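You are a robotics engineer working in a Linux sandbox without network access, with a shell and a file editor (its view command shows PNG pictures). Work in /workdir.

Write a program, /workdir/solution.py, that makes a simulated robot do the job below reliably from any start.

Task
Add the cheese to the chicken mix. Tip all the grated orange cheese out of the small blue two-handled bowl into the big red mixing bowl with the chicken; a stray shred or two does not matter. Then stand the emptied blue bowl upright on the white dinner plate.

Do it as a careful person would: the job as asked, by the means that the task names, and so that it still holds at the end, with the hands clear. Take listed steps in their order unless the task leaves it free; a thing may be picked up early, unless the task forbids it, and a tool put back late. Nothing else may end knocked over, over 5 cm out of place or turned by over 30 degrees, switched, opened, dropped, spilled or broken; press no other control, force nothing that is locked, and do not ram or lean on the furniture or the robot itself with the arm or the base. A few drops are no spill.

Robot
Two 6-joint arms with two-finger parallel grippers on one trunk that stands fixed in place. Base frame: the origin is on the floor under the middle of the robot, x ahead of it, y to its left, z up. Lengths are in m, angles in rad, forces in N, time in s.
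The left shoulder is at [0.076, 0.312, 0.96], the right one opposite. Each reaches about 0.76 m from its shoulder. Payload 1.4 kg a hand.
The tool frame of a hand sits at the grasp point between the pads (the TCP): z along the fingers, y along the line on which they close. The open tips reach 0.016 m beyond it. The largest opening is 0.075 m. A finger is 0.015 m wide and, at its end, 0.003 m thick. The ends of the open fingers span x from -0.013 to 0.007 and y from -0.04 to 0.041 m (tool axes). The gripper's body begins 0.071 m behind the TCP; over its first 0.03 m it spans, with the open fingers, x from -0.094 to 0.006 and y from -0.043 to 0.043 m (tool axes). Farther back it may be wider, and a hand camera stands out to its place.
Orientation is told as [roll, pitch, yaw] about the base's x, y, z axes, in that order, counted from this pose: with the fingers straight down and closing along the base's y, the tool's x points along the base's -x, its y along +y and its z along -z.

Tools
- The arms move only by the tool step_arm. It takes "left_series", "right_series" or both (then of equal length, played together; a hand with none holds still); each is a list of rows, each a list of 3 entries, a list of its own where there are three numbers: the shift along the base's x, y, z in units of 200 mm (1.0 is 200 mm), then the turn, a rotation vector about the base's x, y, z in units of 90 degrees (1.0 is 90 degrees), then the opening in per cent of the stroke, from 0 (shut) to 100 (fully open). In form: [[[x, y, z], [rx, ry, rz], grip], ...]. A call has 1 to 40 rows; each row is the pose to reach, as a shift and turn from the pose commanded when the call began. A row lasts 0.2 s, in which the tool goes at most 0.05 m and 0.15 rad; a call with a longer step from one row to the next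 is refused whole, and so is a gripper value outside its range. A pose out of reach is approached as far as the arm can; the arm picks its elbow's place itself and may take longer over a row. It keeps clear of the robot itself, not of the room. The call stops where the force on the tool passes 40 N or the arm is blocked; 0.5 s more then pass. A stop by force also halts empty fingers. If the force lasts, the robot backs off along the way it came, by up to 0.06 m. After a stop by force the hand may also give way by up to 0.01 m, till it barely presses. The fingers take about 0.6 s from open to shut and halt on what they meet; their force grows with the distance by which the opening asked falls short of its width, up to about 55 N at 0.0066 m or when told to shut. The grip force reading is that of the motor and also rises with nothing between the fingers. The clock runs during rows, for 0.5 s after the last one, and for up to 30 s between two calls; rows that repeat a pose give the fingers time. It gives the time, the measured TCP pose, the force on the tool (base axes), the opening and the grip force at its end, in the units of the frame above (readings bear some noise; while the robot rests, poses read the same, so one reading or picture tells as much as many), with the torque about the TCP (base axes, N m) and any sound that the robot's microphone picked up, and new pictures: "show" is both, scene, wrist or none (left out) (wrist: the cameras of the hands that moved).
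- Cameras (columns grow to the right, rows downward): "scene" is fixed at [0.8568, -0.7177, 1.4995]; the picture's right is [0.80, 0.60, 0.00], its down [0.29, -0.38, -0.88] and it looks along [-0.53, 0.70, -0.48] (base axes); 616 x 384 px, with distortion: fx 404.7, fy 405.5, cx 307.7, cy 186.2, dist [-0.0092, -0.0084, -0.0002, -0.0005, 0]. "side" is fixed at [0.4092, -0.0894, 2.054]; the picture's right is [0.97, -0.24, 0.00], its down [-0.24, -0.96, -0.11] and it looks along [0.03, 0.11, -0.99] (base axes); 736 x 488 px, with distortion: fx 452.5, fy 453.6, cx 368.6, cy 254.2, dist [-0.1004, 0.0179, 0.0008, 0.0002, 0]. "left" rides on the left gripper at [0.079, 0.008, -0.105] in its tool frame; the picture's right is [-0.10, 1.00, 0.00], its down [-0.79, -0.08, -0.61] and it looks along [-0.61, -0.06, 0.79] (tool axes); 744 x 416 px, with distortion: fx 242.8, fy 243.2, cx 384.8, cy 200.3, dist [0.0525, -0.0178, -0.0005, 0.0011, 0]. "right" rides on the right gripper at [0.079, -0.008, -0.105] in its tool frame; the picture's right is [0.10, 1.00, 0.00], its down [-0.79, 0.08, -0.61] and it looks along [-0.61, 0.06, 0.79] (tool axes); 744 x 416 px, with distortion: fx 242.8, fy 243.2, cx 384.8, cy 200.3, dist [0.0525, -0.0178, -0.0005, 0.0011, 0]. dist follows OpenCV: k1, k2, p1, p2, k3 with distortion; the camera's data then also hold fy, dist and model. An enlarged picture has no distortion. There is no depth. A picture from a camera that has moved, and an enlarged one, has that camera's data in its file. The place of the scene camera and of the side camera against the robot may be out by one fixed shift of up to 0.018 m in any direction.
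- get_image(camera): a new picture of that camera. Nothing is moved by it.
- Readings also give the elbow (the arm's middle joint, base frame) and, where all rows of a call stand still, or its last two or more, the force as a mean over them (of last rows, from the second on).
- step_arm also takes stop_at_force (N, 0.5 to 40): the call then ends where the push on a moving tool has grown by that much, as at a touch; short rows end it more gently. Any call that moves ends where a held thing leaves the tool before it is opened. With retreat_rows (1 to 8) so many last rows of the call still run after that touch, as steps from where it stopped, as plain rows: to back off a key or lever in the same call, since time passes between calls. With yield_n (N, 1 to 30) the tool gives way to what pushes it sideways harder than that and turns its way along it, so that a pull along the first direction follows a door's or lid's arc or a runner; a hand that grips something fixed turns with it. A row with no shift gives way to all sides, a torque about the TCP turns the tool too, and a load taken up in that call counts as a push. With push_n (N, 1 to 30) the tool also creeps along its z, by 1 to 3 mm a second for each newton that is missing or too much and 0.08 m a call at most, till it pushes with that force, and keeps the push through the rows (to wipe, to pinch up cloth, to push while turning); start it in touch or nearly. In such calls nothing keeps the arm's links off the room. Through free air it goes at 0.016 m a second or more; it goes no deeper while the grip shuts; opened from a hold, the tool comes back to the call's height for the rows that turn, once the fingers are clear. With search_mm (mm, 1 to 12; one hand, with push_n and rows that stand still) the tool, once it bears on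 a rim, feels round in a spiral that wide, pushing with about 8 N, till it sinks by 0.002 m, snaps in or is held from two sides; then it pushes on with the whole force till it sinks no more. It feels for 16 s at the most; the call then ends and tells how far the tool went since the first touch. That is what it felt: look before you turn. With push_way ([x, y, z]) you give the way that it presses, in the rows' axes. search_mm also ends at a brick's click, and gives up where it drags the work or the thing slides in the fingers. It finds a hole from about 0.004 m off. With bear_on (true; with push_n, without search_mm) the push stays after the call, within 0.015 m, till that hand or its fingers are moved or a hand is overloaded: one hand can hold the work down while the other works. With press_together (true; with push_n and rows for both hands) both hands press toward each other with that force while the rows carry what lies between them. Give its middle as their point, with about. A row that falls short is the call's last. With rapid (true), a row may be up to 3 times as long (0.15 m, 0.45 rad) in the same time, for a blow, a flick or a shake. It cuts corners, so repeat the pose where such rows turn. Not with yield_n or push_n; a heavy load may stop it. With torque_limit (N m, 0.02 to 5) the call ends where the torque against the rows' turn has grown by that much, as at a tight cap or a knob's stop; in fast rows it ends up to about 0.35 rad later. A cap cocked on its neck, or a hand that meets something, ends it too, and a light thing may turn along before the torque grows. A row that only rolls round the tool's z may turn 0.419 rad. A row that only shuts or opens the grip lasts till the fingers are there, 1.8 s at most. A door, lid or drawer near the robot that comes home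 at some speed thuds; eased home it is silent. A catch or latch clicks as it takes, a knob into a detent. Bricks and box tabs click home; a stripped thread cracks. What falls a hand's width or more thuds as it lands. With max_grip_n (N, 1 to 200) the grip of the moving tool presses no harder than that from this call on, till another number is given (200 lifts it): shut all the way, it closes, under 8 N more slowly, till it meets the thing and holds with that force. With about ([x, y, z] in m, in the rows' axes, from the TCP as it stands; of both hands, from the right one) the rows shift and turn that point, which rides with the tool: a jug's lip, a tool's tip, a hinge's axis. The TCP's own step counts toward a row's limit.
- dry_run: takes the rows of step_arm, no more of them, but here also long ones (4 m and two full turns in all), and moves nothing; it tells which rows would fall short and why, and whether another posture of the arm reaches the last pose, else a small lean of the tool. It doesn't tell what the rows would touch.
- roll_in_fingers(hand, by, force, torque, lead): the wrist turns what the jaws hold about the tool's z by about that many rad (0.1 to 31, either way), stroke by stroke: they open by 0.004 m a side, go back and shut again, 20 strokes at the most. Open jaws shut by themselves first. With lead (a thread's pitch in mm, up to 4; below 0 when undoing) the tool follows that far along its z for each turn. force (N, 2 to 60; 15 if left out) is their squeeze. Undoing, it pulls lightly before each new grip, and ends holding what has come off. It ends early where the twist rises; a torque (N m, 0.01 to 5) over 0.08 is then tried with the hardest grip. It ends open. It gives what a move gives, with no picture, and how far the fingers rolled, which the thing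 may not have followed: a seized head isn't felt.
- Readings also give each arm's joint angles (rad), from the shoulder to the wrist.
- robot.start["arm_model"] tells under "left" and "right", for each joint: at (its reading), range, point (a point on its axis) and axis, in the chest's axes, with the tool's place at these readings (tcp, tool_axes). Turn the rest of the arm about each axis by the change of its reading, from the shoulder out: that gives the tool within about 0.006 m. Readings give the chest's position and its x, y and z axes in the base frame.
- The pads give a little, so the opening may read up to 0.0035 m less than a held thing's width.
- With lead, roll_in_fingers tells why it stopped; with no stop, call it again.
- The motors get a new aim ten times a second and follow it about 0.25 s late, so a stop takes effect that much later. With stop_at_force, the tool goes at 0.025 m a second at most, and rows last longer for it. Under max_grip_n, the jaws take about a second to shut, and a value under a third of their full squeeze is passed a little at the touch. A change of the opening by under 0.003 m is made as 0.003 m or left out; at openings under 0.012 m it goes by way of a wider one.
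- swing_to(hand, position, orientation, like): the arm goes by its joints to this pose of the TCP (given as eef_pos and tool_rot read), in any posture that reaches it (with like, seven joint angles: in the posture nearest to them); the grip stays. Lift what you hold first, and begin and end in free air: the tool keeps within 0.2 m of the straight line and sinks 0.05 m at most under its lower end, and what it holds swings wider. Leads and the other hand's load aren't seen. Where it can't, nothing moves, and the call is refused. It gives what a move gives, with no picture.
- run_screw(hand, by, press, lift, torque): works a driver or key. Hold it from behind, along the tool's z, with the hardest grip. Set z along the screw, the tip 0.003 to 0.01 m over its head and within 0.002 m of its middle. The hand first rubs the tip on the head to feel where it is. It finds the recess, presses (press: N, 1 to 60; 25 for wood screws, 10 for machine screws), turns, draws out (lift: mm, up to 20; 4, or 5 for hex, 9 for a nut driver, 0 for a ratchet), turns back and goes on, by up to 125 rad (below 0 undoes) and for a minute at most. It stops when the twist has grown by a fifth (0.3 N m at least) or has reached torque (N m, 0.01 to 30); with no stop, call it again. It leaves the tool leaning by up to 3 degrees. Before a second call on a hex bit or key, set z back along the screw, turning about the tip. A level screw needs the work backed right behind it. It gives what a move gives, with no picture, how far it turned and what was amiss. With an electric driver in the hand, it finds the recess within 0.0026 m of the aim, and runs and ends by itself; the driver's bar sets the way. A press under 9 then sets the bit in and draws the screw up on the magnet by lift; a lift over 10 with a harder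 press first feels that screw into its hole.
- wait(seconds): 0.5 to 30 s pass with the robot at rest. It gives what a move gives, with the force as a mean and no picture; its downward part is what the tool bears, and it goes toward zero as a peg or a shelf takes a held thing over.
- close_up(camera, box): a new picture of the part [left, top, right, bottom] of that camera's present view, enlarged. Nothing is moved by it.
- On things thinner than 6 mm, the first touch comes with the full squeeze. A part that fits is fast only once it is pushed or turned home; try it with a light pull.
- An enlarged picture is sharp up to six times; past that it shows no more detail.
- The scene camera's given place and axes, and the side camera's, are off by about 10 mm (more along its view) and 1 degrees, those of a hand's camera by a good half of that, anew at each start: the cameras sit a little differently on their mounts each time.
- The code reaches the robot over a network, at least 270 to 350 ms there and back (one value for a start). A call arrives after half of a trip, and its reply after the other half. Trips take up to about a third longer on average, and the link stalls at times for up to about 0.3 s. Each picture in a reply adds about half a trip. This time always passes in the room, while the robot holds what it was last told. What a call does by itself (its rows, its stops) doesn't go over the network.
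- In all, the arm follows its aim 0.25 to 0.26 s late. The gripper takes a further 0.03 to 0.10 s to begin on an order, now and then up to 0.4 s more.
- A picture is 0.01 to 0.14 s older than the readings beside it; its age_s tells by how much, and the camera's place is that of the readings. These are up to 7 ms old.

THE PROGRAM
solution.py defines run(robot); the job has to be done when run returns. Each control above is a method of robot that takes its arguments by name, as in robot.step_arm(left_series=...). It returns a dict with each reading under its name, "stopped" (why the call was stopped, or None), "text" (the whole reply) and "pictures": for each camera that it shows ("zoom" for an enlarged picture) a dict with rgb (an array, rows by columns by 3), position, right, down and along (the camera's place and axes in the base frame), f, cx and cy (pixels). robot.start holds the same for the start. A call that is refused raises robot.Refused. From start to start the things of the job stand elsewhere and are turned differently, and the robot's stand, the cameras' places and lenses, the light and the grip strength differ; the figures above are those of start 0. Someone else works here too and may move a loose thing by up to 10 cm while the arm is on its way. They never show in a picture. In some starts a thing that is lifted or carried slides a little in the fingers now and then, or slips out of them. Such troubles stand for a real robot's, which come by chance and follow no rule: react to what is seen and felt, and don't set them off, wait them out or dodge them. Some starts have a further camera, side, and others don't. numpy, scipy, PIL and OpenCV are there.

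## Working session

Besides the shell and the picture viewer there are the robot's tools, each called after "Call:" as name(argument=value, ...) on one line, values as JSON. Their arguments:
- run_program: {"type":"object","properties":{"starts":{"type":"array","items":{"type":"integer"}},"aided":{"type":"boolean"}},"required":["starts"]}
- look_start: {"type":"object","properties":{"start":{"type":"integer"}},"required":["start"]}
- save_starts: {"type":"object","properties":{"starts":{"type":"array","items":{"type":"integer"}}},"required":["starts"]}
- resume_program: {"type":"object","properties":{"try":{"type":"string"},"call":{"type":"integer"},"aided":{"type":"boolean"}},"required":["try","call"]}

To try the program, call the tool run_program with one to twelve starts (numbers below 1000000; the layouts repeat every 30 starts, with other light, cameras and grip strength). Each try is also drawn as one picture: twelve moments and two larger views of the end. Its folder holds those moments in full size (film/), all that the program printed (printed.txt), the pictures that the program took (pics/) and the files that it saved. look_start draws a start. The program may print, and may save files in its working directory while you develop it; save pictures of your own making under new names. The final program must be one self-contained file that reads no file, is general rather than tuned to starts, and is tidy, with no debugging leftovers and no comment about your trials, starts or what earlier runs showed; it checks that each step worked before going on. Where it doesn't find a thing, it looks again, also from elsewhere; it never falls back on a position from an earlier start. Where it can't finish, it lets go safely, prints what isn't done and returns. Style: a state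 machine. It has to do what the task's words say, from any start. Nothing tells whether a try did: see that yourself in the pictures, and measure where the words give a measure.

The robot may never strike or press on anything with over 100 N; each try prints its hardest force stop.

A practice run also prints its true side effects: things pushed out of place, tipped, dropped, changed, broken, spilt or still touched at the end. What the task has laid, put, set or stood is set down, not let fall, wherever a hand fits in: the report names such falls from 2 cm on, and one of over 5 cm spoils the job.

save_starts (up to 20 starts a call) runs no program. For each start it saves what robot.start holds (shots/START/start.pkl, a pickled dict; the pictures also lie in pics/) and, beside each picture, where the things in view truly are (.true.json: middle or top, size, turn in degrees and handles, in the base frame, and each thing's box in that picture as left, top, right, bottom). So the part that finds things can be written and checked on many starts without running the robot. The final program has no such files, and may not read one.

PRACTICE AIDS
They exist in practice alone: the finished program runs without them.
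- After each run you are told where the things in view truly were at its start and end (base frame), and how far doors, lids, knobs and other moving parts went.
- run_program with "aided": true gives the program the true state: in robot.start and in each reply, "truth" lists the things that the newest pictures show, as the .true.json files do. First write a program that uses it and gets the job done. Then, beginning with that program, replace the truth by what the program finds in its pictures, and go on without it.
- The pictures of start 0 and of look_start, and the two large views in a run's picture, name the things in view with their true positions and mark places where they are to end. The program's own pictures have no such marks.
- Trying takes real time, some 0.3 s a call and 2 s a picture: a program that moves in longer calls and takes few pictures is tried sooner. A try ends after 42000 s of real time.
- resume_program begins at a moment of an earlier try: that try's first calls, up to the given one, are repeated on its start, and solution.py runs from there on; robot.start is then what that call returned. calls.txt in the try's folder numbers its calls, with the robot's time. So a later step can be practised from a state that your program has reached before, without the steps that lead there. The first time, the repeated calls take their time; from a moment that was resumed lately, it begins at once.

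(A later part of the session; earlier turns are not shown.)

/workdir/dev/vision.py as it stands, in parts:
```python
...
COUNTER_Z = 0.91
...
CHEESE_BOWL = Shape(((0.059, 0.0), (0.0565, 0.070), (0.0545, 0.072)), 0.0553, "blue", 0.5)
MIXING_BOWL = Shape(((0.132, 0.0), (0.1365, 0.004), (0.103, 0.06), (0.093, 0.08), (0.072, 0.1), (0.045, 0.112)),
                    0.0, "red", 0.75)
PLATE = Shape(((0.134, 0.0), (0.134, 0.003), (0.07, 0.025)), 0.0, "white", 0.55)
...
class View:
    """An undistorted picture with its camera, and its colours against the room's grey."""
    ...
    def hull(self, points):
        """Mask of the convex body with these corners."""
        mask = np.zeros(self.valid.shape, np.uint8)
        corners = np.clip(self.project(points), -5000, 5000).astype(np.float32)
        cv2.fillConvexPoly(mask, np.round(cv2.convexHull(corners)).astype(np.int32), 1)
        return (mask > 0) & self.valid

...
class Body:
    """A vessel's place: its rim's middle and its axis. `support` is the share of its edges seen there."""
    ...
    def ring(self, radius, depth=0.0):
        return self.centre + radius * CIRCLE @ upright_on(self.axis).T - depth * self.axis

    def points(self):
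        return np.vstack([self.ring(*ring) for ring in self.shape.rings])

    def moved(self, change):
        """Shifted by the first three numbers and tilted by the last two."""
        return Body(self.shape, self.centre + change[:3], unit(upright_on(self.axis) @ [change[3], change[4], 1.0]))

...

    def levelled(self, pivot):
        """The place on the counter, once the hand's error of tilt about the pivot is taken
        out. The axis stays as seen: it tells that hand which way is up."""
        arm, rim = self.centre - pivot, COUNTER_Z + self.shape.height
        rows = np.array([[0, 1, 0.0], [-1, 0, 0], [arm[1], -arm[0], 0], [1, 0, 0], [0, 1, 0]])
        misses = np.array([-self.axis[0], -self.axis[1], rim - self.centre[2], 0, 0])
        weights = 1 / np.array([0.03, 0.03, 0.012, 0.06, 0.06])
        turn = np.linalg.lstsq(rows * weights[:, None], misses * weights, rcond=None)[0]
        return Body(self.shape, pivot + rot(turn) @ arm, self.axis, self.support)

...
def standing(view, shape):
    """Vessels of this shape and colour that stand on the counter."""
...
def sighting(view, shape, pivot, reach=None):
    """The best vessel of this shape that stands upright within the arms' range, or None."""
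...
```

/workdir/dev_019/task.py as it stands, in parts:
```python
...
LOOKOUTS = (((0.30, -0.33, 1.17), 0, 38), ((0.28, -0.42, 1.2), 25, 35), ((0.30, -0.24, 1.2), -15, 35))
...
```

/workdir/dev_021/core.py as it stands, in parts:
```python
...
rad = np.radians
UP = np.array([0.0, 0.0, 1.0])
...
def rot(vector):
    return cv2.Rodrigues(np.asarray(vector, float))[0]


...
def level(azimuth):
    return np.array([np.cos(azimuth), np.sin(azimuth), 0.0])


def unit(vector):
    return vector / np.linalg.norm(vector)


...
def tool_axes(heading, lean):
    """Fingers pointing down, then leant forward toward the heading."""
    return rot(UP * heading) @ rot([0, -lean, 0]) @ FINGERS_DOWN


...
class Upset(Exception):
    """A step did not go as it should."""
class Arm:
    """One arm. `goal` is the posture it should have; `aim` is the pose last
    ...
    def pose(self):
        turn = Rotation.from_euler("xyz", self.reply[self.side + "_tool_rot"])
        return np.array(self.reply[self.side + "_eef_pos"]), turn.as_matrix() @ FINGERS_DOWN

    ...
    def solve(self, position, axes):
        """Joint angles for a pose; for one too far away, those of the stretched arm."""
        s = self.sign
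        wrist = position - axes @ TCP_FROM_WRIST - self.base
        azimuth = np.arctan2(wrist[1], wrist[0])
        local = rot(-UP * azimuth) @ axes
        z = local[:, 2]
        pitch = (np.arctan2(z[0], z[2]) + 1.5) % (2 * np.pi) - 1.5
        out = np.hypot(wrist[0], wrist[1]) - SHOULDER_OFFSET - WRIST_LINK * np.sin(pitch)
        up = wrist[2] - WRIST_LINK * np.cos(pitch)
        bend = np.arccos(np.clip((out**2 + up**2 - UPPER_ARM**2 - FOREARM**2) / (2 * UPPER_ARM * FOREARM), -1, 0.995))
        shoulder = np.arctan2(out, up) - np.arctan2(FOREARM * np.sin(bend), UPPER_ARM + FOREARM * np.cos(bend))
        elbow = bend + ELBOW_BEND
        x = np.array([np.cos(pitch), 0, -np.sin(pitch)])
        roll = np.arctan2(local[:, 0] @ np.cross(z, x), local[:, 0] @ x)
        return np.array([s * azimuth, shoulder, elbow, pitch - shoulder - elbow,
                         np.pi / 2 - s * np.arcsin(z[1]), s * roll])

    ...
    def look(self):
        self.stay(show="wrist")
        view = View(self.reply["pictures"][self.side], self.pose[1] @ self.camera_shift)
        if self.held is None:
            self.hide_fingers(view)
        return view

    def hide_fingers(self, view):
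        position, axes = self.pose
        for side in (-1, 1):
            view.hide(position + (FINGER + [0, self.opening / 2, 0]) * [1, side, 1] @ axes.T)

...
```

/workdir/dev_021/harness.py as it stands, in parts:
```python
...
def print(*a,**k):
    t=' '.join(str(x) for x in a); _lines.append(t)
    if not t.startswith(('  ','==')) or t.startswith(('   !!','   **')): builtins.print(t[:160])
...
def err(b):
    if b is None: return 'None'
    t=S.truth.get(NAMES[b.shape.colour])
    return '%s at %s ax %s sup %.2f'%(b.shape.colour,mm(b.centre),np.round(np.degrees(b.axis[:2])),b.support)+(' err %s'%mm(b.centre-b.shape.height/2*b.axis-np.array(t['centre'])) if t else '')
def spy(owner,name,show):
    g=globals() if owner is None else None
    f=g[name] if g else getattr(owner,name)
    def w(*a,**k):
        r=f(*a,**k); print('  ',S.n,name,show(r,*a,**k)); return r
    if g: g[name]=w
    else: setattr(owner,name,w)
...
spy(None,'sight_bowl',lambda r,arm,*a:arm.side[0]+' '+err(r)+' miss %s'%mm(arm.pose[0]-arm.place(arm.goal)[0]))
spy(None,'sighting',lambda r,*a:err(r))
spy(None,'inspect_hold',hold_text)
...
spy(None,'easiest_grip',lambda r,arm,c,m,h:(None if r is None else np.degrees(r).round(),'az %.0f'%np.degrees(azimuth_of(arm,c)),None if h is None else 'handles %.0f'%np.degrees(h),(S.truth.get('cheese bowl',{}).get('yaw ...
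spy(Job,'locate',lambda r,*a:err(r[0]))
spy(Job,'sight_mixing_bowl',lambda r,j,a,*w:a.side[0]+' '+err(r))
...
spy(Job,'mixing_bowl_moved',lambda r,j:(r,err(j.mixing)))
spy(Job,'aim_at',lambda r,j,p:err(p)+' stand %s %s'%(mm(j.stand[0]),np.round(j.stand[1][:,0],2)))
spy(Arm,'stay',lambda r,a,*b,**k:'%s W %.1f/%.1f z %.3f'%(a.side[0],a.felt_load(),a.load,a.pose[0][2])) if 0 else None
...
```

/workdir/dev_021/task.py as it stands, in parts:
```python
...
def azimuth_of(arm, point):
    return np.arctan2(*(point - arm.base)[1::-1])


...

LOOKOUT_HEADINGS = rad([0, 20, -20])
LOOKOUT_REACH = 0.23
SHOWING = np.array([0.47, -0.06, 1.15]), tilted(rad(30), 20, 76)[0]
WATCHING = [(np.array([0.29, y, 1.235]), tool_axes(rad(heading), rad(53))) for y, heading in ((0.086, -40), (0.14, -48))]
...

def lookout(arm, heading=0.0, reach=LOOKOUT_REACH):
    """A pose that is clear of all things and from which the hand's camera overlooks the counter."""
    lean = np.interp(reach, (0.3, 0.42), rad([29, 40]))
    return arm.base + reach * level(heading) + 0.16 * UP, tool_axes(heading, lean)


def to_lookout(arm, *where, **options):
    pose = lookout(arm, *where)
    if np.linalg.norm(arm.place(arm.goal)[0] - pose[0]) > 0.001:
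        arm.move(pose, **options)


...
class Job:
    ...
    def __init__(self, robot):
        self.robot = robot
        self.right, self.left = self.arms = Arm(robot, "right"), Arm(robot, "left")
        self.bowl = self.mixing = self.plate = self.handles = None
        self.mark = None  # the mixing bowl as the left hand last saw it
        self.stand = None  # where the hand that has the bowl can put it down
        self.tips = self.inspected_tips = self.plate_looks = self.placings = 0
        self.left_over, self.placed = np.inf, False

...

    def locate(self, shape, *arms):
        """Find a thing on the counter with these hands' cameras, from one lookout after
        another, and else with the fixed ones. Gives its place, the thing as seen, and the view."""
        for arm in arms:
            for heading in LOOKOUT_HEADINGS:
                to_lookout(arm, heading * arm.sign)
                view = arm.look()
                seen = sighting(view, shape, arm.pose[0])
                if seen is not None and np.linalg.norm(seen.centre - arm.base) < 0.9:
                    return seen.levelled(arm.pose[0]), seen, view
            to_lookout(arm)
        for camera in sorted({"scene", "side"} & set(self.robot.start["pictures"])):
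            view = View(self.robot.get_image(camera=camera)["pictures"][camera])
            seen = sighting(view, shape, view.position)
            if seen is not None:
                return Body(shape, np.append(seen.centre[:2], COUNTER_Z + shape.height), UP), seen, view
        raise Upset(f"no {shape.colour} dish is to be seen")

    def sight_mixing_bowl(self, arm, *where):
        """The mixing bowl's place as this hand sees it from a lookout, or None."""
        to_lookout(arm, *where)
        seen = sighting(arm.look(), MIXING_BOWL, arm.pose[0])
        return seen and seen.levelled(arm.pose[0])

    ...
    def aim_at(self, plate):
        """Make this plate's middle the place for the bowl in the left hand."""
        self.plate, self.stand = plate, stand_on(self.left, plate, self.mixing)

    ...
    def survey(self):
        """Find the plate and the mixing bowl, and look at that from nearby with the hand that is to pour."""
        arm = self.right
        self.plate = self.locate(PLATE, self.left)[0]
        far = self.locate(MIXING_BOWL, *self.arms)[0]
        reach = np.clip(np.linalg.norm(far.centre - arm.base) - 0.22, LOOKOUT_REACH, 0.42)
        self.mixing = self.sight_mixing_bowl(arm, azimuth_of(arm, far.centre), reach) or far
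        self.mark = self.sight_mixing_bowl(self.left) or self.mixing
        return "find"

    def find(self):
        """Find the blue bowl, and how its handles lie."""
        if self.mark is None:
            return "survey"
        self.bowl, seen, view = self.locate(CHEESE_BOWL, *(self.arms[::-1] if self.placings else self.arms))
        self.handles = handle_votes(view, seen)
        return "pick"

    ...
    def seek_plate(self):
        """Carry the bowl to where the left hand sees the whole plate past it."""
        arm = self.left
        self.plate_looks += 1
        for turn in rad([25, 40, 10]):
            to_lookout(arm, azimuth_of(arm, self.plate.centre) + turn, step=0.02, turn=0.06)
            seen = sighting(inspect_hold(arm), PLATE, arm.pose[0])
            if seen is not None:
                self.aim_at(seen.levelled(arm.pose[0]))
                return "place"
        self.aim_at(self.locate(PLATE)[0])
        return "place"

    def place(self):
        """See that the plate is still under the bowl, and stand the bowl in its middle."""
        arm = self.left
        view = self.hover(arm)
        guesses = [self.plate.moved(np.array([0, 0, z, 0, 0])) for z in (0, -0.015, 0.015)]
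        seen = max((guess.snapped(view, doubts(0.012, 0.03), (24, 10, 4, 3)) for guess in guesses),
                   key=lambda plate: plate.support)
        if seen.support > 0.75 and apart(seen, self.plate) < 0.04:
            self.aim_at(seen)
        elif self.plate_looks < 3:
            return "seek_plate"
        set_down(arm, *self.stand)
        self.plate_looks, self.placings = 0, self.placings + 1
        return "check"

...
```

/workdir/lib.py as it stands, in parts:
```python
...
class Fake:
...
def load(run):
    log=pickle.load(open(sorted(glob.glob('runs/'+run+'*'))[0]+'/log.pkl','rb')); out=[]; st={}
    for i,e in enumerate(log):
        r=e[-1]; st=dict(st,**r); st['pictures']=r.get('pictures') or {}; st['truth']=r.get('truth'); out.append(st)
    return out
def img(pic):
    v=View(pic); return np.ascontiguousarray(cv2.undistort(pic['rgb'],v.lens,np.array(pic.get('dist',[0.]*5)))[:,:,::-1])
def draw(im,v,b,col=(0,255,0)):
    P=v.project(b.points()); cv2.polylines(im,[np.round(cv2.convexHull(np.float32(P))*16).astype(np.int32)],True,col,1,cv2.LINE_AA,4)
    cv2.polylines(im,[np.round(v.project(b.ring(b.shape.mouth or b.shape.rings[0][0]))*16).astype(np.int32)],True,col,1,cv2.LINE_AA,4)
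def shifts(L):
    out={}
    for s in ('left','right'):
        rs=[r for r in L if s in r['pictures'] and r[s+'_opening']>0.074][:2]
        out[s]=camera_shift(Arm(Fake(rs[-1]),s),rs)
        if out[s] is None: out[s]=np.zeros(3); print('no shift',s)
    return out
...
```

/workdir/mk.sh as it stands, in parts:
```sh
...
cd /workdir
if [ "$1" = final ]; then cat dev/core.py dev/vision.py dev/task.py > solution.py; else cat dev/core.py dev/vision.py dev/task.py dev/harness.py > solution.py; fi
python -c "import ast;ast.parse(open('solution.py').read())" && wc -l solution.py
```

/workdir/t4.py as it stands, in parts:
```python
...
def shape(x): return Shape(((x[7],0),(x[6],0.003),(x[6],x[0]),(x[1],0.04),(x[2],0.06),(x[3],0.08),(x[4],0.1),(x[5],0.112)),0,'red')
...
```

```bash
cd /workdir && python - <<'E'
s=open('dev/vision.py').read()
s=s.replace('''    def levelled(self, pivot):
        """The place on the counter, once the hand's error of tilt about the pivot is taken
        out. The axis stays as seen: it tells that hand which way is up."""''','''    def levelled(self, pivot, skew=0.0):
        """The place on the counter, once the hand's errors of tilt and of heading (`skew`) about
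        the pivot are taken out. The axis stays as seen: it tells that hand which way is up."""''')
s=s.replace("pivot + rot(turn) @ arm, self.axis, self.support)","pivot + rot(UP * skew) @ rot(turn) @ arm, self.axis, self.support)")
open('dev/vision.py','w').write(s)

s=open('dev/task.py').read()
s=s.replace('''LOOKOUT_HEADINGS = rad([0, 20, -20])
LOOKOUT_REACH = 0.23
''','''LOOKOUTS = ((0.0, 0.035), (rad(-30), 0.07), (rad(25), 0.0))  # heading toward the robot's middle; how far raised
LOOKOUT_REACH = 0.23
PLATE_LOOKS = ((rad(15), 0.14), (rad(25), 0.2), (rad(40), 0.4), (rad(5), 0.4))  # how far aside and how far short
MOST_SKEW = rad(10)
''')
s=s.replace('''def lookout(arm, heading=0.0, reach=LOOKOUT_REACH):
    """A pose that is clear of all things and from which the hand's camera overlooks the counter."""
    lean = np.interp(reach, (0.3, 0.42), rad([29, 40]))
    return arm.base + reach * level(heading) + 0.16 * UP, tool_axes(heading, lean)
''','''def lookout(arm, heading=0.0, raised=LOOKOUTS[0][1], reach=LOOKOUT_REACH):
    """A pose that is clear of all things and from which the hand's camera overlooks the
    counter. The higher or the farther out it is, the more the wrist can lean."""
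    lean = np.interp(reach, (0.3, 0.42), rad([29, 40])) + raised / 0.3
    return arm.base + reach * level(heading) + (0.16 + raised) * UP, tool_axes(heading, lean)


def short_of(arm, body, aside, short):
    """The lookout that lies so far aside and so far short of this thing."""
    reach = np.linalg.norm((body.centre - arm.base)[:2]) - short
    return azimuth_of(arm, body.centre) + aside, 0.0, np.clip(reach, LOOKOUT_REACH, 0.42)
''')
s=s.replace('''        self.stand = None  # where''','''        self.skew = 0.0  # by how much the left hand's view has to be turned to agree with the right one's
        self.stand = None  # where''')
s=s.replace('''        self.tips = self.inspected_tips = self.plate_looks = self.placings = 0
''','''        self.finds = self.tips = self.inspected_tips = self.plate_looks = self.placings = 0
''')
a=s.index('    def locate(self'); b=s.index('    def sight_mixing_bowl')
s=s[:a]+'''    def locate(self, shape, *arms, first=0):
        """Find a thing on the counter with these hands' cameras, from one lookout after
        another, and else with the fixed ones. Gives its place, the thing as seen, and the view."""
        for arm in arms:
            found = []
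            for heading, raised in np.roll(LOOKOUTS, -first, axis=0):
                to_lookout(arm, heading * arm.sign, raised)
                view = arm.look()
                seen = sighting(view, shape, arm.pose[0])
                if seen is not None:
                    found.append((seen.levelled(arm.pose[0]), seen, view))
                    if seen.support > 0.65:
                        break
            if found:
                return max(found, key=lambda each: each[1].support)
            to_lookout(arm)
        for camera in sorted({"scene", "side"} & set(self.robot.start["pictures"])):
            view = View(self.robot.get_image(camera=camera)["pictures"][camera])
            seen = sighting(view, shape, view.position, reach=np.inf)
            if seen is not None:
                return Body(shape, np.append(seen.centre[:2], COUNTER_Z + shape.height), UP), seen, view
        raise Upset(f"no {shape.colour} dish is to be seen")

'''+s[b:]
s=s.replace('''        arm = self.right
        self.plate = self.locate(PLATE, self.left)[0]
        far = self.locate(MIXING_BOWL, *self.arms)[0]
        reach = np.clip(np.linalg.norm(far.centre - arm.base) - 0.22, LOOKOUT_REACH, 0.42)
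        self.mixing = self.sight_mixing_bowl(arm, azimuth_of(arm, far.centre), reach) or far
        self.mark = self.sight_mixing_bowl(self.left) or self.mixing
        return "find"
''','''        self.plate = self.locate(PLATE, self.left)[0]
        far = self.locate(MIXING_BOWL, *self.arms)[0]
        to_lookout(self.left)
        self.mixing = self.sight_mixing_bowl(self.right, *short_of(self.right, far, 0.0, 0.22)) or far
        self.mark = self.sight_mixing_bowl(self.left) or self.mixing
        right, left = (bearing(body.centre - self.left.pose[0]) for body in (self.mixing, self.mark))
        self.skew = np.clip(right - left, -MOST_SKEW, MOST_SKEW)
        return "find"
''')
s=s.replace('''        self.bowl, seen, view = self.locate(CHEESE_BOWL, *(self.arms[::-1] if self.placings else self.arms))
''','''        arms = self.arms[::-1] if self.placings else self.arms
        self.bowl, seen, view = self.locate(CHEESE_BOWL, *arms, first=self.finds)
        self.finds += 1
''')
s=s.replace('''    return np.arctan2(*(point - arm.base)[1::-1])
''','''    return bearing(point - arm.base)
''')
s=s.replace('''        """Carry the bowl to where the left hand sees the whole plate past it."""''','''        """Carry the bowl to where the left hand sees the plate past it."""''')
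s=s.replace('''        for turn in rad([25, 40, 10]):
            to_lookout(arm, azimuth_of(arm, self.plate.centre) + turn, step=0.02, turn=0.06)
''','''        for where in PLATE_LOOKS:
            to_lookout(arm, *short_of(arm, self.plate, *where), step=0.02, turn=0.06)
''')
s=s.replace("self.aim_at(seen.levelled(arm.pose[0]))","self.aim_at(seen.levelled(arm.pose[0], self.skew))")
s=s.replace('''        guesses = [self.plate.moved(np.array([0, 0, z, 0, 0])) for z in (0, -0.015, 0.015)]
''','''        guesses = [self.plate.moved(np.array([0, y, z, 0, 0])) for y in (0, -0.015, 0.015) for z in (0, -0.015, 0.015)]
''')
s=s.replace('''        for heading in LOOKOUT_HEADINGS:
            to_lookout(arm, heading * arm.sign)
            view = arm.look()
            bowl =''','''        for heading, raised in LOOKOUTS:
            to_lookout(arm, heading * arm.sign, raised)
            view = arm.look()
            bowl =''')
open('dev/task.py','w').write(s)
s=open('dev/core.py').read()
s=s.replace('''def unit(vector):''','''def bearing(vector):
    return np.arctan2(vector[1], vector[0])


def unit(vector):''')
s=s.replace("azimuth = np.arctan2(wrist[1], wrist[0])","azimuth = bearing(wrist)")
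open('dev/core.py','w').write(s)
s=open('dev/harness.py').read()
s=s.replace("spy(None,'sighting',lambda r,*a:err(r))","spy(None,'sighting',lambda r,*a,**k:err(r))").replace("spy(Job,'locate',lambda r,*a:err(r[0]))","spy(Job,'locate',lambda r,*a,**k:err(r[0]))")
s=s.replace("err(p)+' stand %s %s'","err(p)+' skew %.1f'%np.degrees(j.skew)+' stand %s %s'")
open('dev/harness.py','w').write(s)
E
grep -n "LOOKOUT_HEADINGS" dev/*.py; ./mk.sh
```

```text
1254 solution.py
```

Call:
run_program(starts=[13,17,16,26,27,28,15,19], aided=true)

```text
start 13: the program ran to its end; ended at 178 s after 78 calls; force stops 0; side effects: none; picture: runs/022_start13/film.png
truly, at the start (base frame, m): cheese bowl middle [0.464, -0.439, 0.946], turned 95.0 degrees; mixing bowl middle [0.57, -0.08, 0.966], turned -90.0 degrees; dinner plate middle [0.52, 0.22, 0.922], turned -90.0 degrees; top worktop unit drawer middle [0.608, 0.32, 0.78], slid to 0.0 (shut 0.0, open 0.475); right pan cupboard door middle [0.409, -0.553, 0.511], turned to 0.0 degrees (shut 0.0, open 108.0); second worktop unit drawer middle [0.608, 0.32, 0.636], slid to 0.0 (shut 0.0, open 0.475); wooden spoon middle [0.687, -0.395, 0.922], turned -89.0 degrees
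truly, at the end (base frame, m): cheese bowl middle [0.513, 0.223, 0.952], turned -102.0 degrees; mixing bowl middle [0.57, -0.08, 0.966], turned -90.0 degrees; dinner plate middle [0.52, 0.22, 0.922], turned -90.0 degrees
truly, parts that move: top worktop unit drawer slides from 0 (shut) to 475 (open) mm: 0 at the start, 0 to 0 on the way, 0 at the end; right pan cupboard door turns from 0 (shut) to 108 (open) degrees: 0 at the start, 0 to 0 on the way, 0 at the end; second worktop unit drawer slides from 0 (shut) to 475 (open) mm: 0 at the start, 0 to 0 on the way, 0 at the end
states prepare survey find pick pour inspect hand_over withdraw seek_plate place check

start 17: the program ran to its end; ended at 204 s after 86 calls; force stops 0; side effects: none; picture: runs/022_start17/film.png
truly, at the start (base frame, m): cheese bowl middle [0.563, -0.414, 0.946], turned 123.0 degrees; mixing bowl middle [0.62, -0.08, 0.966], turned -90.0 degrees; dinner plate middle [0.545, 0.313, 0.922], turned -81.0 degrees; top worktop unit drawer middle [0.658, 0.32, 0.78], slid to 0.0 (shut 0.0, open 0.475); right pan cupboard door middle [0.459, -0.553, 0.511], turned to 0.0 degrees (shut 0.0, open 108.0); second worktop unit drawer middle [0.658, 0.32, 0.636], slid to 0.0 (shut 0.0, open 0.475)
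truly, at the end (base frame, m): cheese bowl middle [0.548, 0.31, 0.952], turned -80.0 degrees; mixing bowl middle [0.62, -0.084, 0.966], turned -94.0 degrees; dinner plate middle [0.545, 0.313, 0.922], turned -81.0 degrees
truly, parts that move: top worktop unit drawer slides from 0 (shut) to 475 (open) mm: 0 at the start, 0 to 0 on the way, 0 at the end; right pan cupboard door turns from 0 (shut) to 108 (open) degrees: 0 at the start, 0 to 0 on the way, 0 at the end; second worktop unit drawer slides from 0 (shut) to 475 (open) mm: 0 at the start, 0 to 0 on the way, 0 at the end
states prepare survey find pick pour inspect pour inspect hand_over withdraw seek_plate place check

start 16: the program ran to its end; ended at 199 s after 86 calls; force stops 0; side effects: none; picture: runs/022_start16/film.png
truly, at the start (base frame, m): cheese bowl middle [0.574, -0.381, 0.946], turned 176.0 degrees; mixing bowl middle [0.67, -0.08, 0.966], turned -90.0 degrees; dinner plate middle [0.574, 0.254, 0.922], turned 84.0 degrees; top worktop unit drawer middle [0.708, 0.32, 0.78], slid to 0.0 (shut 0.0, open 0.475); right pan cupboard door middle [0.509, -0.553, 0.511], turned to 0.0 degrees (shut 0.0, open 108.0)
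truly, at the end (base frame, m): cheese bowl middle [0.572, 0.26, 0.952], turned 48.0 degrees; mixing bowl middle [0.67, -0.08, 0.966], turned -90.0 degrees; dinner plate middle [0.574, 0.254, 0.922], turned 84.0 degrees
truly, parts that move: top worktop unit drawer slides from 0 (shut) to 475 (open) mm: 0 at the start, 0 to 0 on the way, 0 at the end; right pan cupboard door turns from 0 (shut) to 108 (open) degrees: 0 at the start, 0 to 0 on the way, 0 at the end; second worktop unit drawer slides from 0 (shut) to 475 (open) mm: 0 at the start, 0 to 0 on the way, 0 at the end
states prepare survey find pick pour inspect hand_over withdraw seek_plate place seek_plate place seek_plate place check

start 26: the program ran to its end; ended at 256 s after 110 calls; force stops 0; side effects: none; picture: runs/022_start26/film.png
truly, at the start (base frame, m): cheese bowl middle [0.473, -0.418, 0.946], turned -177.0 degrees; mixing bowl middle [0.62, -0.08, 0.966], turned -90.0 degrees; dinner plate middle [0.537, 0.256, 0.922], turned -99.0 degrees; top worktop unit drawer middle [0.658, 0.32, 0.78], slid to 0.0 (shut 0.0, open 0.475); right pan cupboard door middle [0.459, -0.553, 0.511], turned to 0.0 degrees (shut 0.0, open 108.0); second worktop unit drawer middle [0.658, 0.32, 0.636], slid to 0.0 (shut 0.0, open 0.475)
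truly, at the end (base frame, m): cheese bowl middle [0.538, 0.25, 0.952], turned 36.0 degrees; mixing bowl middle [0.62, -0.08, 0.966], turned -90.0 degrees; dinner plate middle [0.537, 0.256, 0.922], turned -99.0 degrees
truly, parts that move: top worktop unit drawer slides from 0 (shut) to 475 (open) mm: 0 at the start, 0 to 0 on the way, 0 at the end; right pan cupboard door turns from 0 (shut) to 108 (open) degrees: 0 at the start, 0 to 0 on the way, 0 at the end; second worktop unit drawer slides from 0 (shut) to 475 (open) mm: 0 at the start, 0 to 0 on the way, 0 at the end
states prepare survey find pick find pick find pick find pick find pick find pick find pick find pick pour inspect hand_over withdraw seek_plate place check

start 27: the program ran to its end; ended at 174 s after 74 calls; force stops 0; side effects: none; picture: runs/022_start27/film.png
truly, at the start (base frame, m): cheese bowl middle [0.562, -0.41, 0.946], turned -71.0 degrees; mixing bowl middle [0.62, -0.03, 0.966], turned -90.0 degrees; dinner plate middle [0.532, 0.27, 0.922], turned -3.0 degrees; top worktop unit drawer middle [0.658, 0.37, 0.78], slid to 0.0 (shut 0.0, open 0.475); right pan cupboard door middle [0.459, -0.503, 0.511], turned to 0.0 degrees (shut 0.0, open 108.0)
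truly, at the end (base frame, m): cheese bowl middle [0.532, 0.268, 0.952], turned 99.0 degrees; mixing bowl middle [0.62, -0.03, 0.966], turned -90.0 degrees; dinner plate middle [0.532, 0.27, 0.922], turned -3.0 degrees
truly, parts that move: top worktop unit drawer slides from 0 (shut) to 475 (open) mm: 0 at the start, 0 to 0 on the way, 0 at the end; right pan cupboard door turns from 0 (shut) to 108 (open) degrees: 0 at the start, 0 to 0 on the way, 0 at the end; second worktop unit drawer slides from 0 (shut) to 475 (open) mm: 0 at the start, 0 to 0 on the way, 0 at the end
states prepare survey find pick pour inspect hand_over withdraw seek_plate place check

start 28: the program ran to its end; ended at 210 s after 85 calls; force stops 0; side effects: none; picture: runs/022_start28/film.png
truly, at the start (base frame, m): cheese bowl middle [0.484, -0.398, 0.946], turned -99.0 degrees; mixing bowl middle [0.611, -0.042, 0.966], turned 95.0 degrees; dinner plate middle [0.491, 0.291, 0.922], turned 177.0 degrees; right pan cupboard door middle [0.409, -0.553, 0.511], turned to 0.0 degrees (shut 0.0, open 108.0); wooden spoon middle [0.687, -0.395, 0.922], turned -89.0 degrees; spoon rest middle [0.687, -0.385, 0.917], turned -89.0 degrees; ramekin middle [0.73, -0.625, 0.939], turned -90.0 degrees
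truly, at the end (base frame, m): cheese bowl middle [0.493, 0.293, 0.952], turned 89.0 degrees; mixing bowl middle [0.611, -0.042, 0.966], turned 95.0 degrees; dinner plate middle [0.491, 0.291, 0.922], turned 177.0 degrees
truly, parts that move: right pan cupboard door turns from 0 (shut) to 108 (open) degrees: 0 at the start, 0 to 0 on the way, 0 at the end; top worktop unit drawer slides from 0 (shut) to 475 (open) mm: 0 at the start, 0 to 0 on the way, 0 at the end; second worktop unit drawer slides from 0 (shut) to 475 (open) mm: 0 at the start, 0 to 0 on the way, 0 at the end
states prepare survey find pick pour inspect pour inspect hand_over withdraw seek_plate place check

start 15: the program ran to its end; ended at 175 s after 73 calls; force stops 0; side effects: none; picture: runs/022_start15/film.png
truly, at the start (base frame, m): cheese bowl middle [0.605, -0.352, 0.946], turned 7.0 degrees; mixing bowl middle [0.62, -0.03, 0.966], turned -90.0 degrees; dinner plate middle [0.57, 0.27, 0.922], turned -90.0 degrees; top worktop unit drawer middle [0.658, 0.37, 0.78], slid to 0.0 (shut 0.0, open 0.475); spoon rest middle [0.737, -0.335, 0.917], turned -89.0 degrees; second worktop unit drawer middle [0.658, 0.37, 0.636], slid to 0.0 (shut 0.0, open 0.475); wooden spoon middle [0.737, -0.345, 0.922], turned -89.0 degrees
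truly, at the end (base frame, m): cheese bowl middle [0.57, 0.272, 0.952], turned -119.0 degrees; mixing bowl middle [0.62, -0.03, 0.966], turned -90.0 degrees; dinner plate middle [0.57, 0.27, 0.922], turned -90.0 degrees
truly, parts that move: top worktop unit drawer slides from 0 (shut) to 475 (open) mm: 0 at the start, 0 to 0 on the way, 0 at the end; second worktop unit drawer slides from 0 (shut) to 475 (open) mm: 0 at the start, 0 to 0 on the way, 0 at the end
states prepare survey find pick pour inspect hand_over withdraw seek_plate place check

start 19: the program ran to its end; ended at 213 s after 94 calls; force stops 0; side effects: none; picture: runs/022_start19/film.png
truly, at the start (base frame, m): cheese bowl middle [0.502, -0.387, 0.946], turned 132.0 degrees; mixing bowl middle [0.474, -0.023, 0.966], turned 86.0 degrees; dinner plate middle [0.487, 0.336, 0.922], turned -12.0 degrees; right pan cupboard door middle [0.409, -0.503, 0.511], turned to 0.0 degrees (shut 0.0, open 108.0); wooden spoon middle [0.687, -0.345, 0.922], turned -89.0 degrees; ramekin middle [0.73, -0.575, 0.939], turned -90.0 degrees; spoon rest middle [0.687, -0.335, 0.917], turned -89.0 degrees
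truly, at the end (base frame, m): cheese bowl middle [0.49, 0.333, 0.952], turned -74.0 degrees; mixing bowl middle [0.474, -0.023, 0.966], turned 86.0 degrees; dinner plate middle [0.487, 0.336, 0.922], turned -12.0 degrees
truly, parts that move: right pan cupboard door turns from 0 (shut) to 108 (open) degrees: 0 at the start, 0 to 0 on the way, 0 at the end; top worktop unit drawer slides from 0 (shut) to 475 (open) mm: 0 at the start, 0 to 0 on the way, 0 at the end; second worktop unit drawer slides from 0 (shut) to 475 (open) mm: 0 at the start, 0 to 0 on the way, 0 at the end
   !! 25 step_arm stopped in row 12 (right hand): the held thing left the tool; the commanded pose is now the measured one []
pick: stopped in row 12 (right hand): the held thing left the tool; the commanded pose is now the measured one
states prepare survey find pick recover find pick pour inspect hand_over withdraw seek_plate place check
```

```bash
cd /workdir && head -48 runs/022_start26/detail.txt; echo ....; grep -A30 -m1 seek_plate runs/022_start16/detail.txt; echo ....; cat runs/022_start17/detail.txt | cut -c1-170
```

```text
== 0 prepare t 0
   2 camera_shift [-2  3 -2]
   4 camera_shift [-3 -1  7]
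== 4 survey t 11
   5 sighting white at [532 247 930] ax [ 1. -0.] sup 0.92 err [-5 -9 -5]
   5 locate white at [536 246 934] ax [ 1. -0.] sup 0.92 err [ -1 -10   0]
   6 sighting red at [ 614  -75 1010] ax [1. 1.] sup 0.91 err [ -7   4 -12]
   6 locate red at [ 617  -73 1021] ax [1. 1.] sup 0.91 err [-4  6 -1]
   8 sighting red at [ 618  -76 1017] ax [0. 1.] sup 0.87 err [-2  3 -5]
   8 sight_mixing_bowl r red at [ 619  -75 1020] ax [0. 1.] sup 0.87 err [-2  4 -2]
   9 sighting red at [ 609  -91 1015] ax [ 2. -1.] sup 0.86 err [-13 -11  -7]
   9 sight_mixing_bowl l red at [ 612  -92 1024] ax [ 2. -1.] sup 0.86 err [-10 -11   2]
== 9 find t 20
   11 sighting blue at [ 521 -435  935] ax [5. 0.] sup 0.70 err [ 45 -18 -47]
   11 locate blue at [ 542 -437  960] ax [5. 0.] sup 0.70 err [ 66 -20 -22]
== 11 pick t 23
   11 easiest_grip (array([-71.,  45.]), 'az -16', 'handles 80', 93.0)
   13 sighting blue at [ 475 -424  977] ax [1. 2.] sup 0.80 err [ 1 -7 -5]
   13 easiest_grip (array([-61.,  45.]), 'az -16', 'handles 95', 93.0)
   15 sighting None
== 15 find t 33
   17 sighting blue at [ 481 -419  966] ax [1. 2.] sup 0.80 err [  7  -2 -16]
   17 locate blue at [ 486 -414  971] ax [1. 2.] sup 0.80 err [ 13   3 -11]
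== 17 pick t 37
   17 easiest_grip (array([-60.,  45.]), 'az -15', 'handles 95', 93.0)
   19 sighting None
== 19 find t 41
   21 sighting blue at [ 493 -422  974] ax [-0.  1.] sup 0.81 err [20 -4 -8]
   21 locate blue at [ 494 -420  973] ax [-0.  1.] sup 0.81 err [21 -3 -9]
== 21 pick t 47
   21 easiest_grip (array([-61.,  45.]), 'az -16', 'handles 95', 93.0)
   23 sighting None
== 23 find t 53
   25 sighting blue at [ 488 -423  970] ax [-0.  2.] sup 0.81 err [ 15  -6 -12]
   25 locate blue at [ 489 -419  969] ax [-0.  2.] sup 0.81 err [ 16  -3 -13]
== 25 pick t 59
   25 easiest_grip (array([-61.,  45.]), 'az -16', 'handles 95', 93.0)
   27 sighting None
== 27 find t 64
   29 sighting blue at [ 472 -417  974] ax [2. 1.] sup 0.79 err [-3  1 -8]
   29 locate blue at [ 477 -413  980] ax [2. 1.] sup 0.79 err [ 3  4 -2]
== 29 pick t 68
   29 easiest_grip (array([-60.,  45.]), 'az -15', 'handles 95', 93.0)
   31 sighting None
== 31 find t 72
   33 sighting blue at [ 492 -421  974] ax [-0.  1.] sup 0.80 err [20 -4 -8]
   33 locate blue at [ 494 -420  974] ax [-0.  1.] sup 0.80 err [21 -3 -8]
== 33 pick t 79
....
== 65 seek_plate t 144
   67 inspect_hold l c [-5 53 30] depth 30 lean 47 side 1 open 10.0 W 3.1/4.2 err [ 6  7 18] tilt 17
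   67 sighting white at [584 263 958] ax [-5. -5.] sup 0.91 err [12 10 24]
   67 aim_at white at [575 261 952] ax [-5. -5.] sup 0.91 err [ 2  8 17] skew 3.2 stand [ 570  257 1007] [ 0.99 -0.08  0.09]
== 67 place t 153
   69 inspect_hold l c [-5 53 30] depth 30 lean 46 side 1 open 10.0 W 3.5/4.2 err [ 5  0 24] tilt 1
== 69 seek_plate t 158
   71 inspect_hold l c [-5 53 31] depth 31 lean 47 side 3 open 10.0 W 2.9/4.2 err [ 6  9 17] tilt 17
   71 sighting white at [582 264 956] ax [-5. -5.] sup 0.91 err [10 11 22]
   71 aim_at white at [574 262 951] ax [-5. -5.] sup 0.91 err [ 2  9 17] skew 3.2 stand [ 569  257 1007] [ 0.99 -0.08  0.09]
== 71 place t 163
   73 inspect_hold l c [-5 53 29] depth 29 lean 46 side 1 open 10.0 W 3.6/4.2 err [ 5  0 24] tilt 3
== 73 seek_plate t 169
   75 inspect_hold l c [-5 53 31] depth 31 lean 47 side 3 open 10.0 W 3.0/4.2 err [ 6  9 17] tilt 17
   75 sighting white at [582 264 957] ax [-5. -5.] sup 0.91 err [ 9 11 23]
   75 aim_at white at [574 262 952] ax [-5. -5.] sup 0.91 err [ 1  9 17] skew 3.2 stand [ 569  257 1007] [ 0.99 -0.08  0.08]
== 75 place t 174
   77 inspect_hold l c [-6 52 33] depth 33 lean 44 side 2 open 10.0 W 3.6/4.2 err [ 3 -2 26] tilt 3
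   82 let_go l W -1.5 miss [ 6 -2 10]
== 84 check t 194
   86 sighting blue at [ 605  247 1019] ax [-5. -3.] sup 0.80 err [ 36 -11  31]
   86 sighting white at [592 246 975] ax [-5. -3.] sup 0.93 err [19 -8 40]
   86 stands_on (np.True_, 'blue at [ 605  247 1019] ax [-5. -3.] sup 0.80 err [ 36 -11  31]', 'white at [592 246 975] ax [-5. -3.] sup 0.93 err [19 -8 40]')
....
== 0 prepare t 0
   2 camera_shift [  2   7 -12]
   4 camera_shift [-4  2  3]
== 4 survey t 11
   5 sighting white at [548 311 934] ax [0. 1.] sup 0.95 err [ 3 -2  0]
   5 locate white at [549 315 935] ax [0. 1.] sup 0.95 err [4 1 1]
   6 sighting red at [ 614  -62 1030] ax [-2.  5.] sup 0.88 err [-4 13  9]
   6 locate red at [ 609  -55 1031] ax [-2.  5.] sup 0.88 err [-9 20  9]
   8 sighting red at [ 623  -58 1042] ax [-4.  2.] sup 0.80 err [ 7 20 20]
   8 sight_mixing_bowl r red at [ 617  -56 1030] ax [-4.  2.] sup 0.80 err [ 1 22  8]
   9 sighting red at [ 631  -82 1028] ax [1. 1.] sup 0.88 err [10 -3  6]
   9 sight_mixing_bowl l red at [ 633  -80 1026] ax [1. 1.] sup 0.88 err [11 -1  4]
== 9 find t 19
   11 sighting blue at [ 608 -411  999] ax [-4.  4.] sup 0.84 err [48  1 17]
   11 locate blue at [ 599 -402  976] ax [-4.  4.] sup 0.84 err [39 10 -5]
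== 11 pick t 23
   11 easiest_grip (array([14., 45.]), 'az -11', 'handles 40', 33.0)
   13 sighting blue at [ 572 -420  981] ax [-5.  6.] sup 0.76 err [12 -9 -1]
   13 easiest_grip (array([17., 45.]), 'az -13', 'handles 40', 33.0)
   17 sight_bowl r blue at [ 566 -419  984] ax [-4.  6.] sup 0.78 err [ 5 -9  2] miss [-2 -1  0]
   20 sight_bowl r blue at [ 565 -415  984] ax [-4.  6.] sup 0.77 err [ 4 -5  2] miss [ 1  1 -2]
   25 inspect_hold r c [-3 53 29] depth 29 lean 47 side 1 open 9.0 W -1.1/0.0 err [ 3 -4  3] tilt 0
== 26 carry_on t 53
   27 inspect_hold r c [-3 52 30] depth 30 lean 45 side 2 open 9.0 W 6.2/6.2 err [ 4 -3  6] tilt 9
== 27 pour t 54
   28 sighting red at [ 630  -82 1028] ax [1. 1.] sup 0.89 err [ 9 -3  6]
   28 sight_mixing_bowl l red at [ 631  -80 1026] ax [1. 1.] sup 0.89 err [10 -1  4]
   28 mixing_bowl_moved (False, 'red at [ 617  -56 1030] ax [-4.  2.] sup 0.80 err [ 1 22  8]')
   30 inspect_hold r c [-3 53 29] depth 29 lean 46 side 2 open 9.0 W 5.6/6.2 err [2 6 7] tilt 12
   31 sighting red at [ 630  -83 1028] ax [1. 0.] sup 0.89 err [ 9 -3  6]
   31 sight_mixing_bowl l red at [ 632  -81 1027] ax [1. 0.] sup 0.89 err [10 -1  5]
   31 mixing_bowl_moved (False, 'red at [ 617  -56 1030] ax [-4.  2.] sup 0.80 err [ 1 22  8]')
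   31 righting 138 short [0.0, 0.0, 0.0]
== 32 carry_on t 72
   33 inspect_hold r c [-2 54 29] depth 29 lean 46 side 2 open 8.7 W 4.1/4.2 err [2 6 9] tilt 3
== 33 inspect t 73
   37 cheese_in 0.0001522919199072761
== 38 carry_on t 86
   39 inspect_hold r c [-3 52 30] depth 30 lean 45 side 2 open 8.7 W 4.5/4.2 err [-8  6 20] tilt 71
== 39 pour t 87
   40 sighting red at [ 631  -82 1028] ax [1. 0.] sup 0.83 err [10 -2  6]
   40 sight_mixing_bowl l red at [ 632  -81 1026] ax [1. 0.] sup 0.83 err [11 -1  4]
   40 mixing_bowl_moved (False, 'red at [ 617  -56 1030] ax [-4.  2.] sup 0.80 err [ 1 22  8]')
   42 inspect_hold r c [-4 53 32] depth 32 lean 42 side 2 open 8.7 W 3.4/4.2 err [ 1  4 10] tilt 10
   43 sighting red at [ 630  -85 1029] ax [1. 0.] sup 0.88 err [ 8 -1  7]
   43 sight_mixing_bowl l red at [ 631  -83 1027] ax [1. 0.] sup 0.88 err [10  1  5]
   43 mixing_bowl_moved (False, 'red at [ 617  -56 1030] ax [-4.  2.] sup 0.80 err [ 1 26  8]')
   43 righting 138 short [0.0, 0.0, 0.0]
== 44 carry_on t 107
   45 inspect_hold r c [-2 54 29] depth 29 lean 45 side 2 open 8.5 W 3.5/4.2 err [ 2  6 10] tilt 3
== 45 inspect t 108
   49 cheese_in 0.0
== 50 carry_on t 121
   51 inspect_hold r c [-2 52 29] depth 29 lean 44 side 2 open 8.5 W 4.9/4.2 err [-8  6 21] tilt 71
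== 51 hand_over t 122
   53 inspect_hold r c [-4 53 30] depth 30 lean 43 side 2 open 8.5 W 3.3/4.2 err [ 1 15  9] tilt 19
   56 sight_bowl l blue at [ 276  -16 1112] ax [-17.   5.] sup 0.71 err [ 2 -5 -1] miss [-1  2 -3]
   60 sight_bowl l blue at [ 277  -14 1113] ax [-17.   4.] sup 0.66 err [ 2 -2 -1] miss [ 1  0 -2]
   62 sight_bowl l blue at [ 277  -13 1115] ax [-17.   4.] sup 0.57 err [ 3 -1  0] miss [0 0 0]
   66 inspect_hold l c [-5 55 29] depth 29 lean 49 side 1 open 10.6 W -0.4/0.0 err [ 4 -2  3] tilt 20
== 66 withdraw t 154
   66 aim_at white at [549 315 935] ax [0. 1.] sup 0.95 err [4 1 1] skew 0.6 stand [549 316 991] [ 1.    0.03 -0.  ]
   70 let_go r W -0.0 miss [ 0 -2  0]
== 73 carry_on t 170
   74 inspect_hold l c [-5 55 28] depth 28 lean 48 side 1 open 10.6 W 3.6/4.2 err [ 5 -4  3] tilt 19
== 74 seek_plate t 172
   76 inspect_hold l c [-6 53 30] depth 30 lean 49 side 2 open 10.6 W 3.3/4.2 err [ 5  2 -2] tilt 15
   76 sighting white at [552 315 938] ax [-0.  0.] sup 0.91 err [7 2 4]
   76 aim_at white at [552 318 937] ax [-0.  0.] sup 0.91 err [7 5 2] skew 0.6 stand [552 319 993] [1.   0.04 0.  ]
== 76 place t 180
   78 inspect_hold l c [-5 53 29] depth 29 lean 49 side 2 open 10.6 W 3.9/4.2 err [ 6  3 -1] tilt 2
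   78 aim_at white at [554 311 933] ax [-0.  1.] sup 0.87 err [ 9 -2 -2] skew 0.6 stand [553 312 989] [1.   0.02 0.01]
   82 let_go l W -0.5 miss [ 1 -1  4]
== 84 check t 200
   86 sighting blue at [569 308 977] ax [-0.  2.] sup 0.85 err [ 21  -3 -11]
   86 sighting white at [548 311 934] ax [0. 1.] sup 0.96 err [ 3 -3  0]
   86 stands_on (np.True_, 'blue at [569 308 977] ax [-0.  2.] sup 0.85 err [ 21  -3 -11]', 'white at [548 311 934] ax [0. 1.] sup 0.96 err [ 3 -3  0]')
```

```bash
cd /workdir && cat > t30.py <<'E'
from lib import *
exec(open('dev/task.py').read())
L=load('022_start26'); sh=shifts(L); ims=[]
for i in (11,15):
    r=L[i]; v=view(r,'right',sh); A=Arm(Fake(r),'right'); A.hide_fingers(v); im=img(r['pictures']['right'])
    _t=tinted; tinted=lambda v,b:True
    for b in standing(v,CHEESE_BOWL):
        wall = v.hull(b.points()) & ~v.hull(b.ring(0.059))
        print(i,b.centre,b.axis,b.support,wall.sum(),np.mean(v.tint['blue'][wall]>0.1),v.glare[wall].mean()); draw(im,v,b)
    tinted=_t
    ims+= [im,cv2.cvtColor(np.uint8(v.tint['blue']*700*v.valid),cv2.COLOR_GRAY2BGR)]
L=load('022_start16'); sh=shifts(L)
for i in (67,69):
    r=L[i]; im=img(r['pictures']['left']); ims.append(im)
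cv2.imwrite('view/a.png',np.vstack([np.hstack(ims[k:k+2]) for k in (0,2,4)]))
E
python t30.py
```

```text
11 [ 0.5214 -0.4354  0.9352] [0.0902 0.0075 0.9959] 0.7012521773100545 2903 0.8687564588356872 0.0
11 [ 0.477  -0.4179  0.9783] [0.0186 0.0114 0.9998] 0.6857950815510022 3582 0.7467895030709101 0.0
15 [ 0.5341 -0.5257  0.9156] [-0.0733  0.1498  0.986 ] 0.5483466296756084 2258 0.8813108945969885 0.0
```

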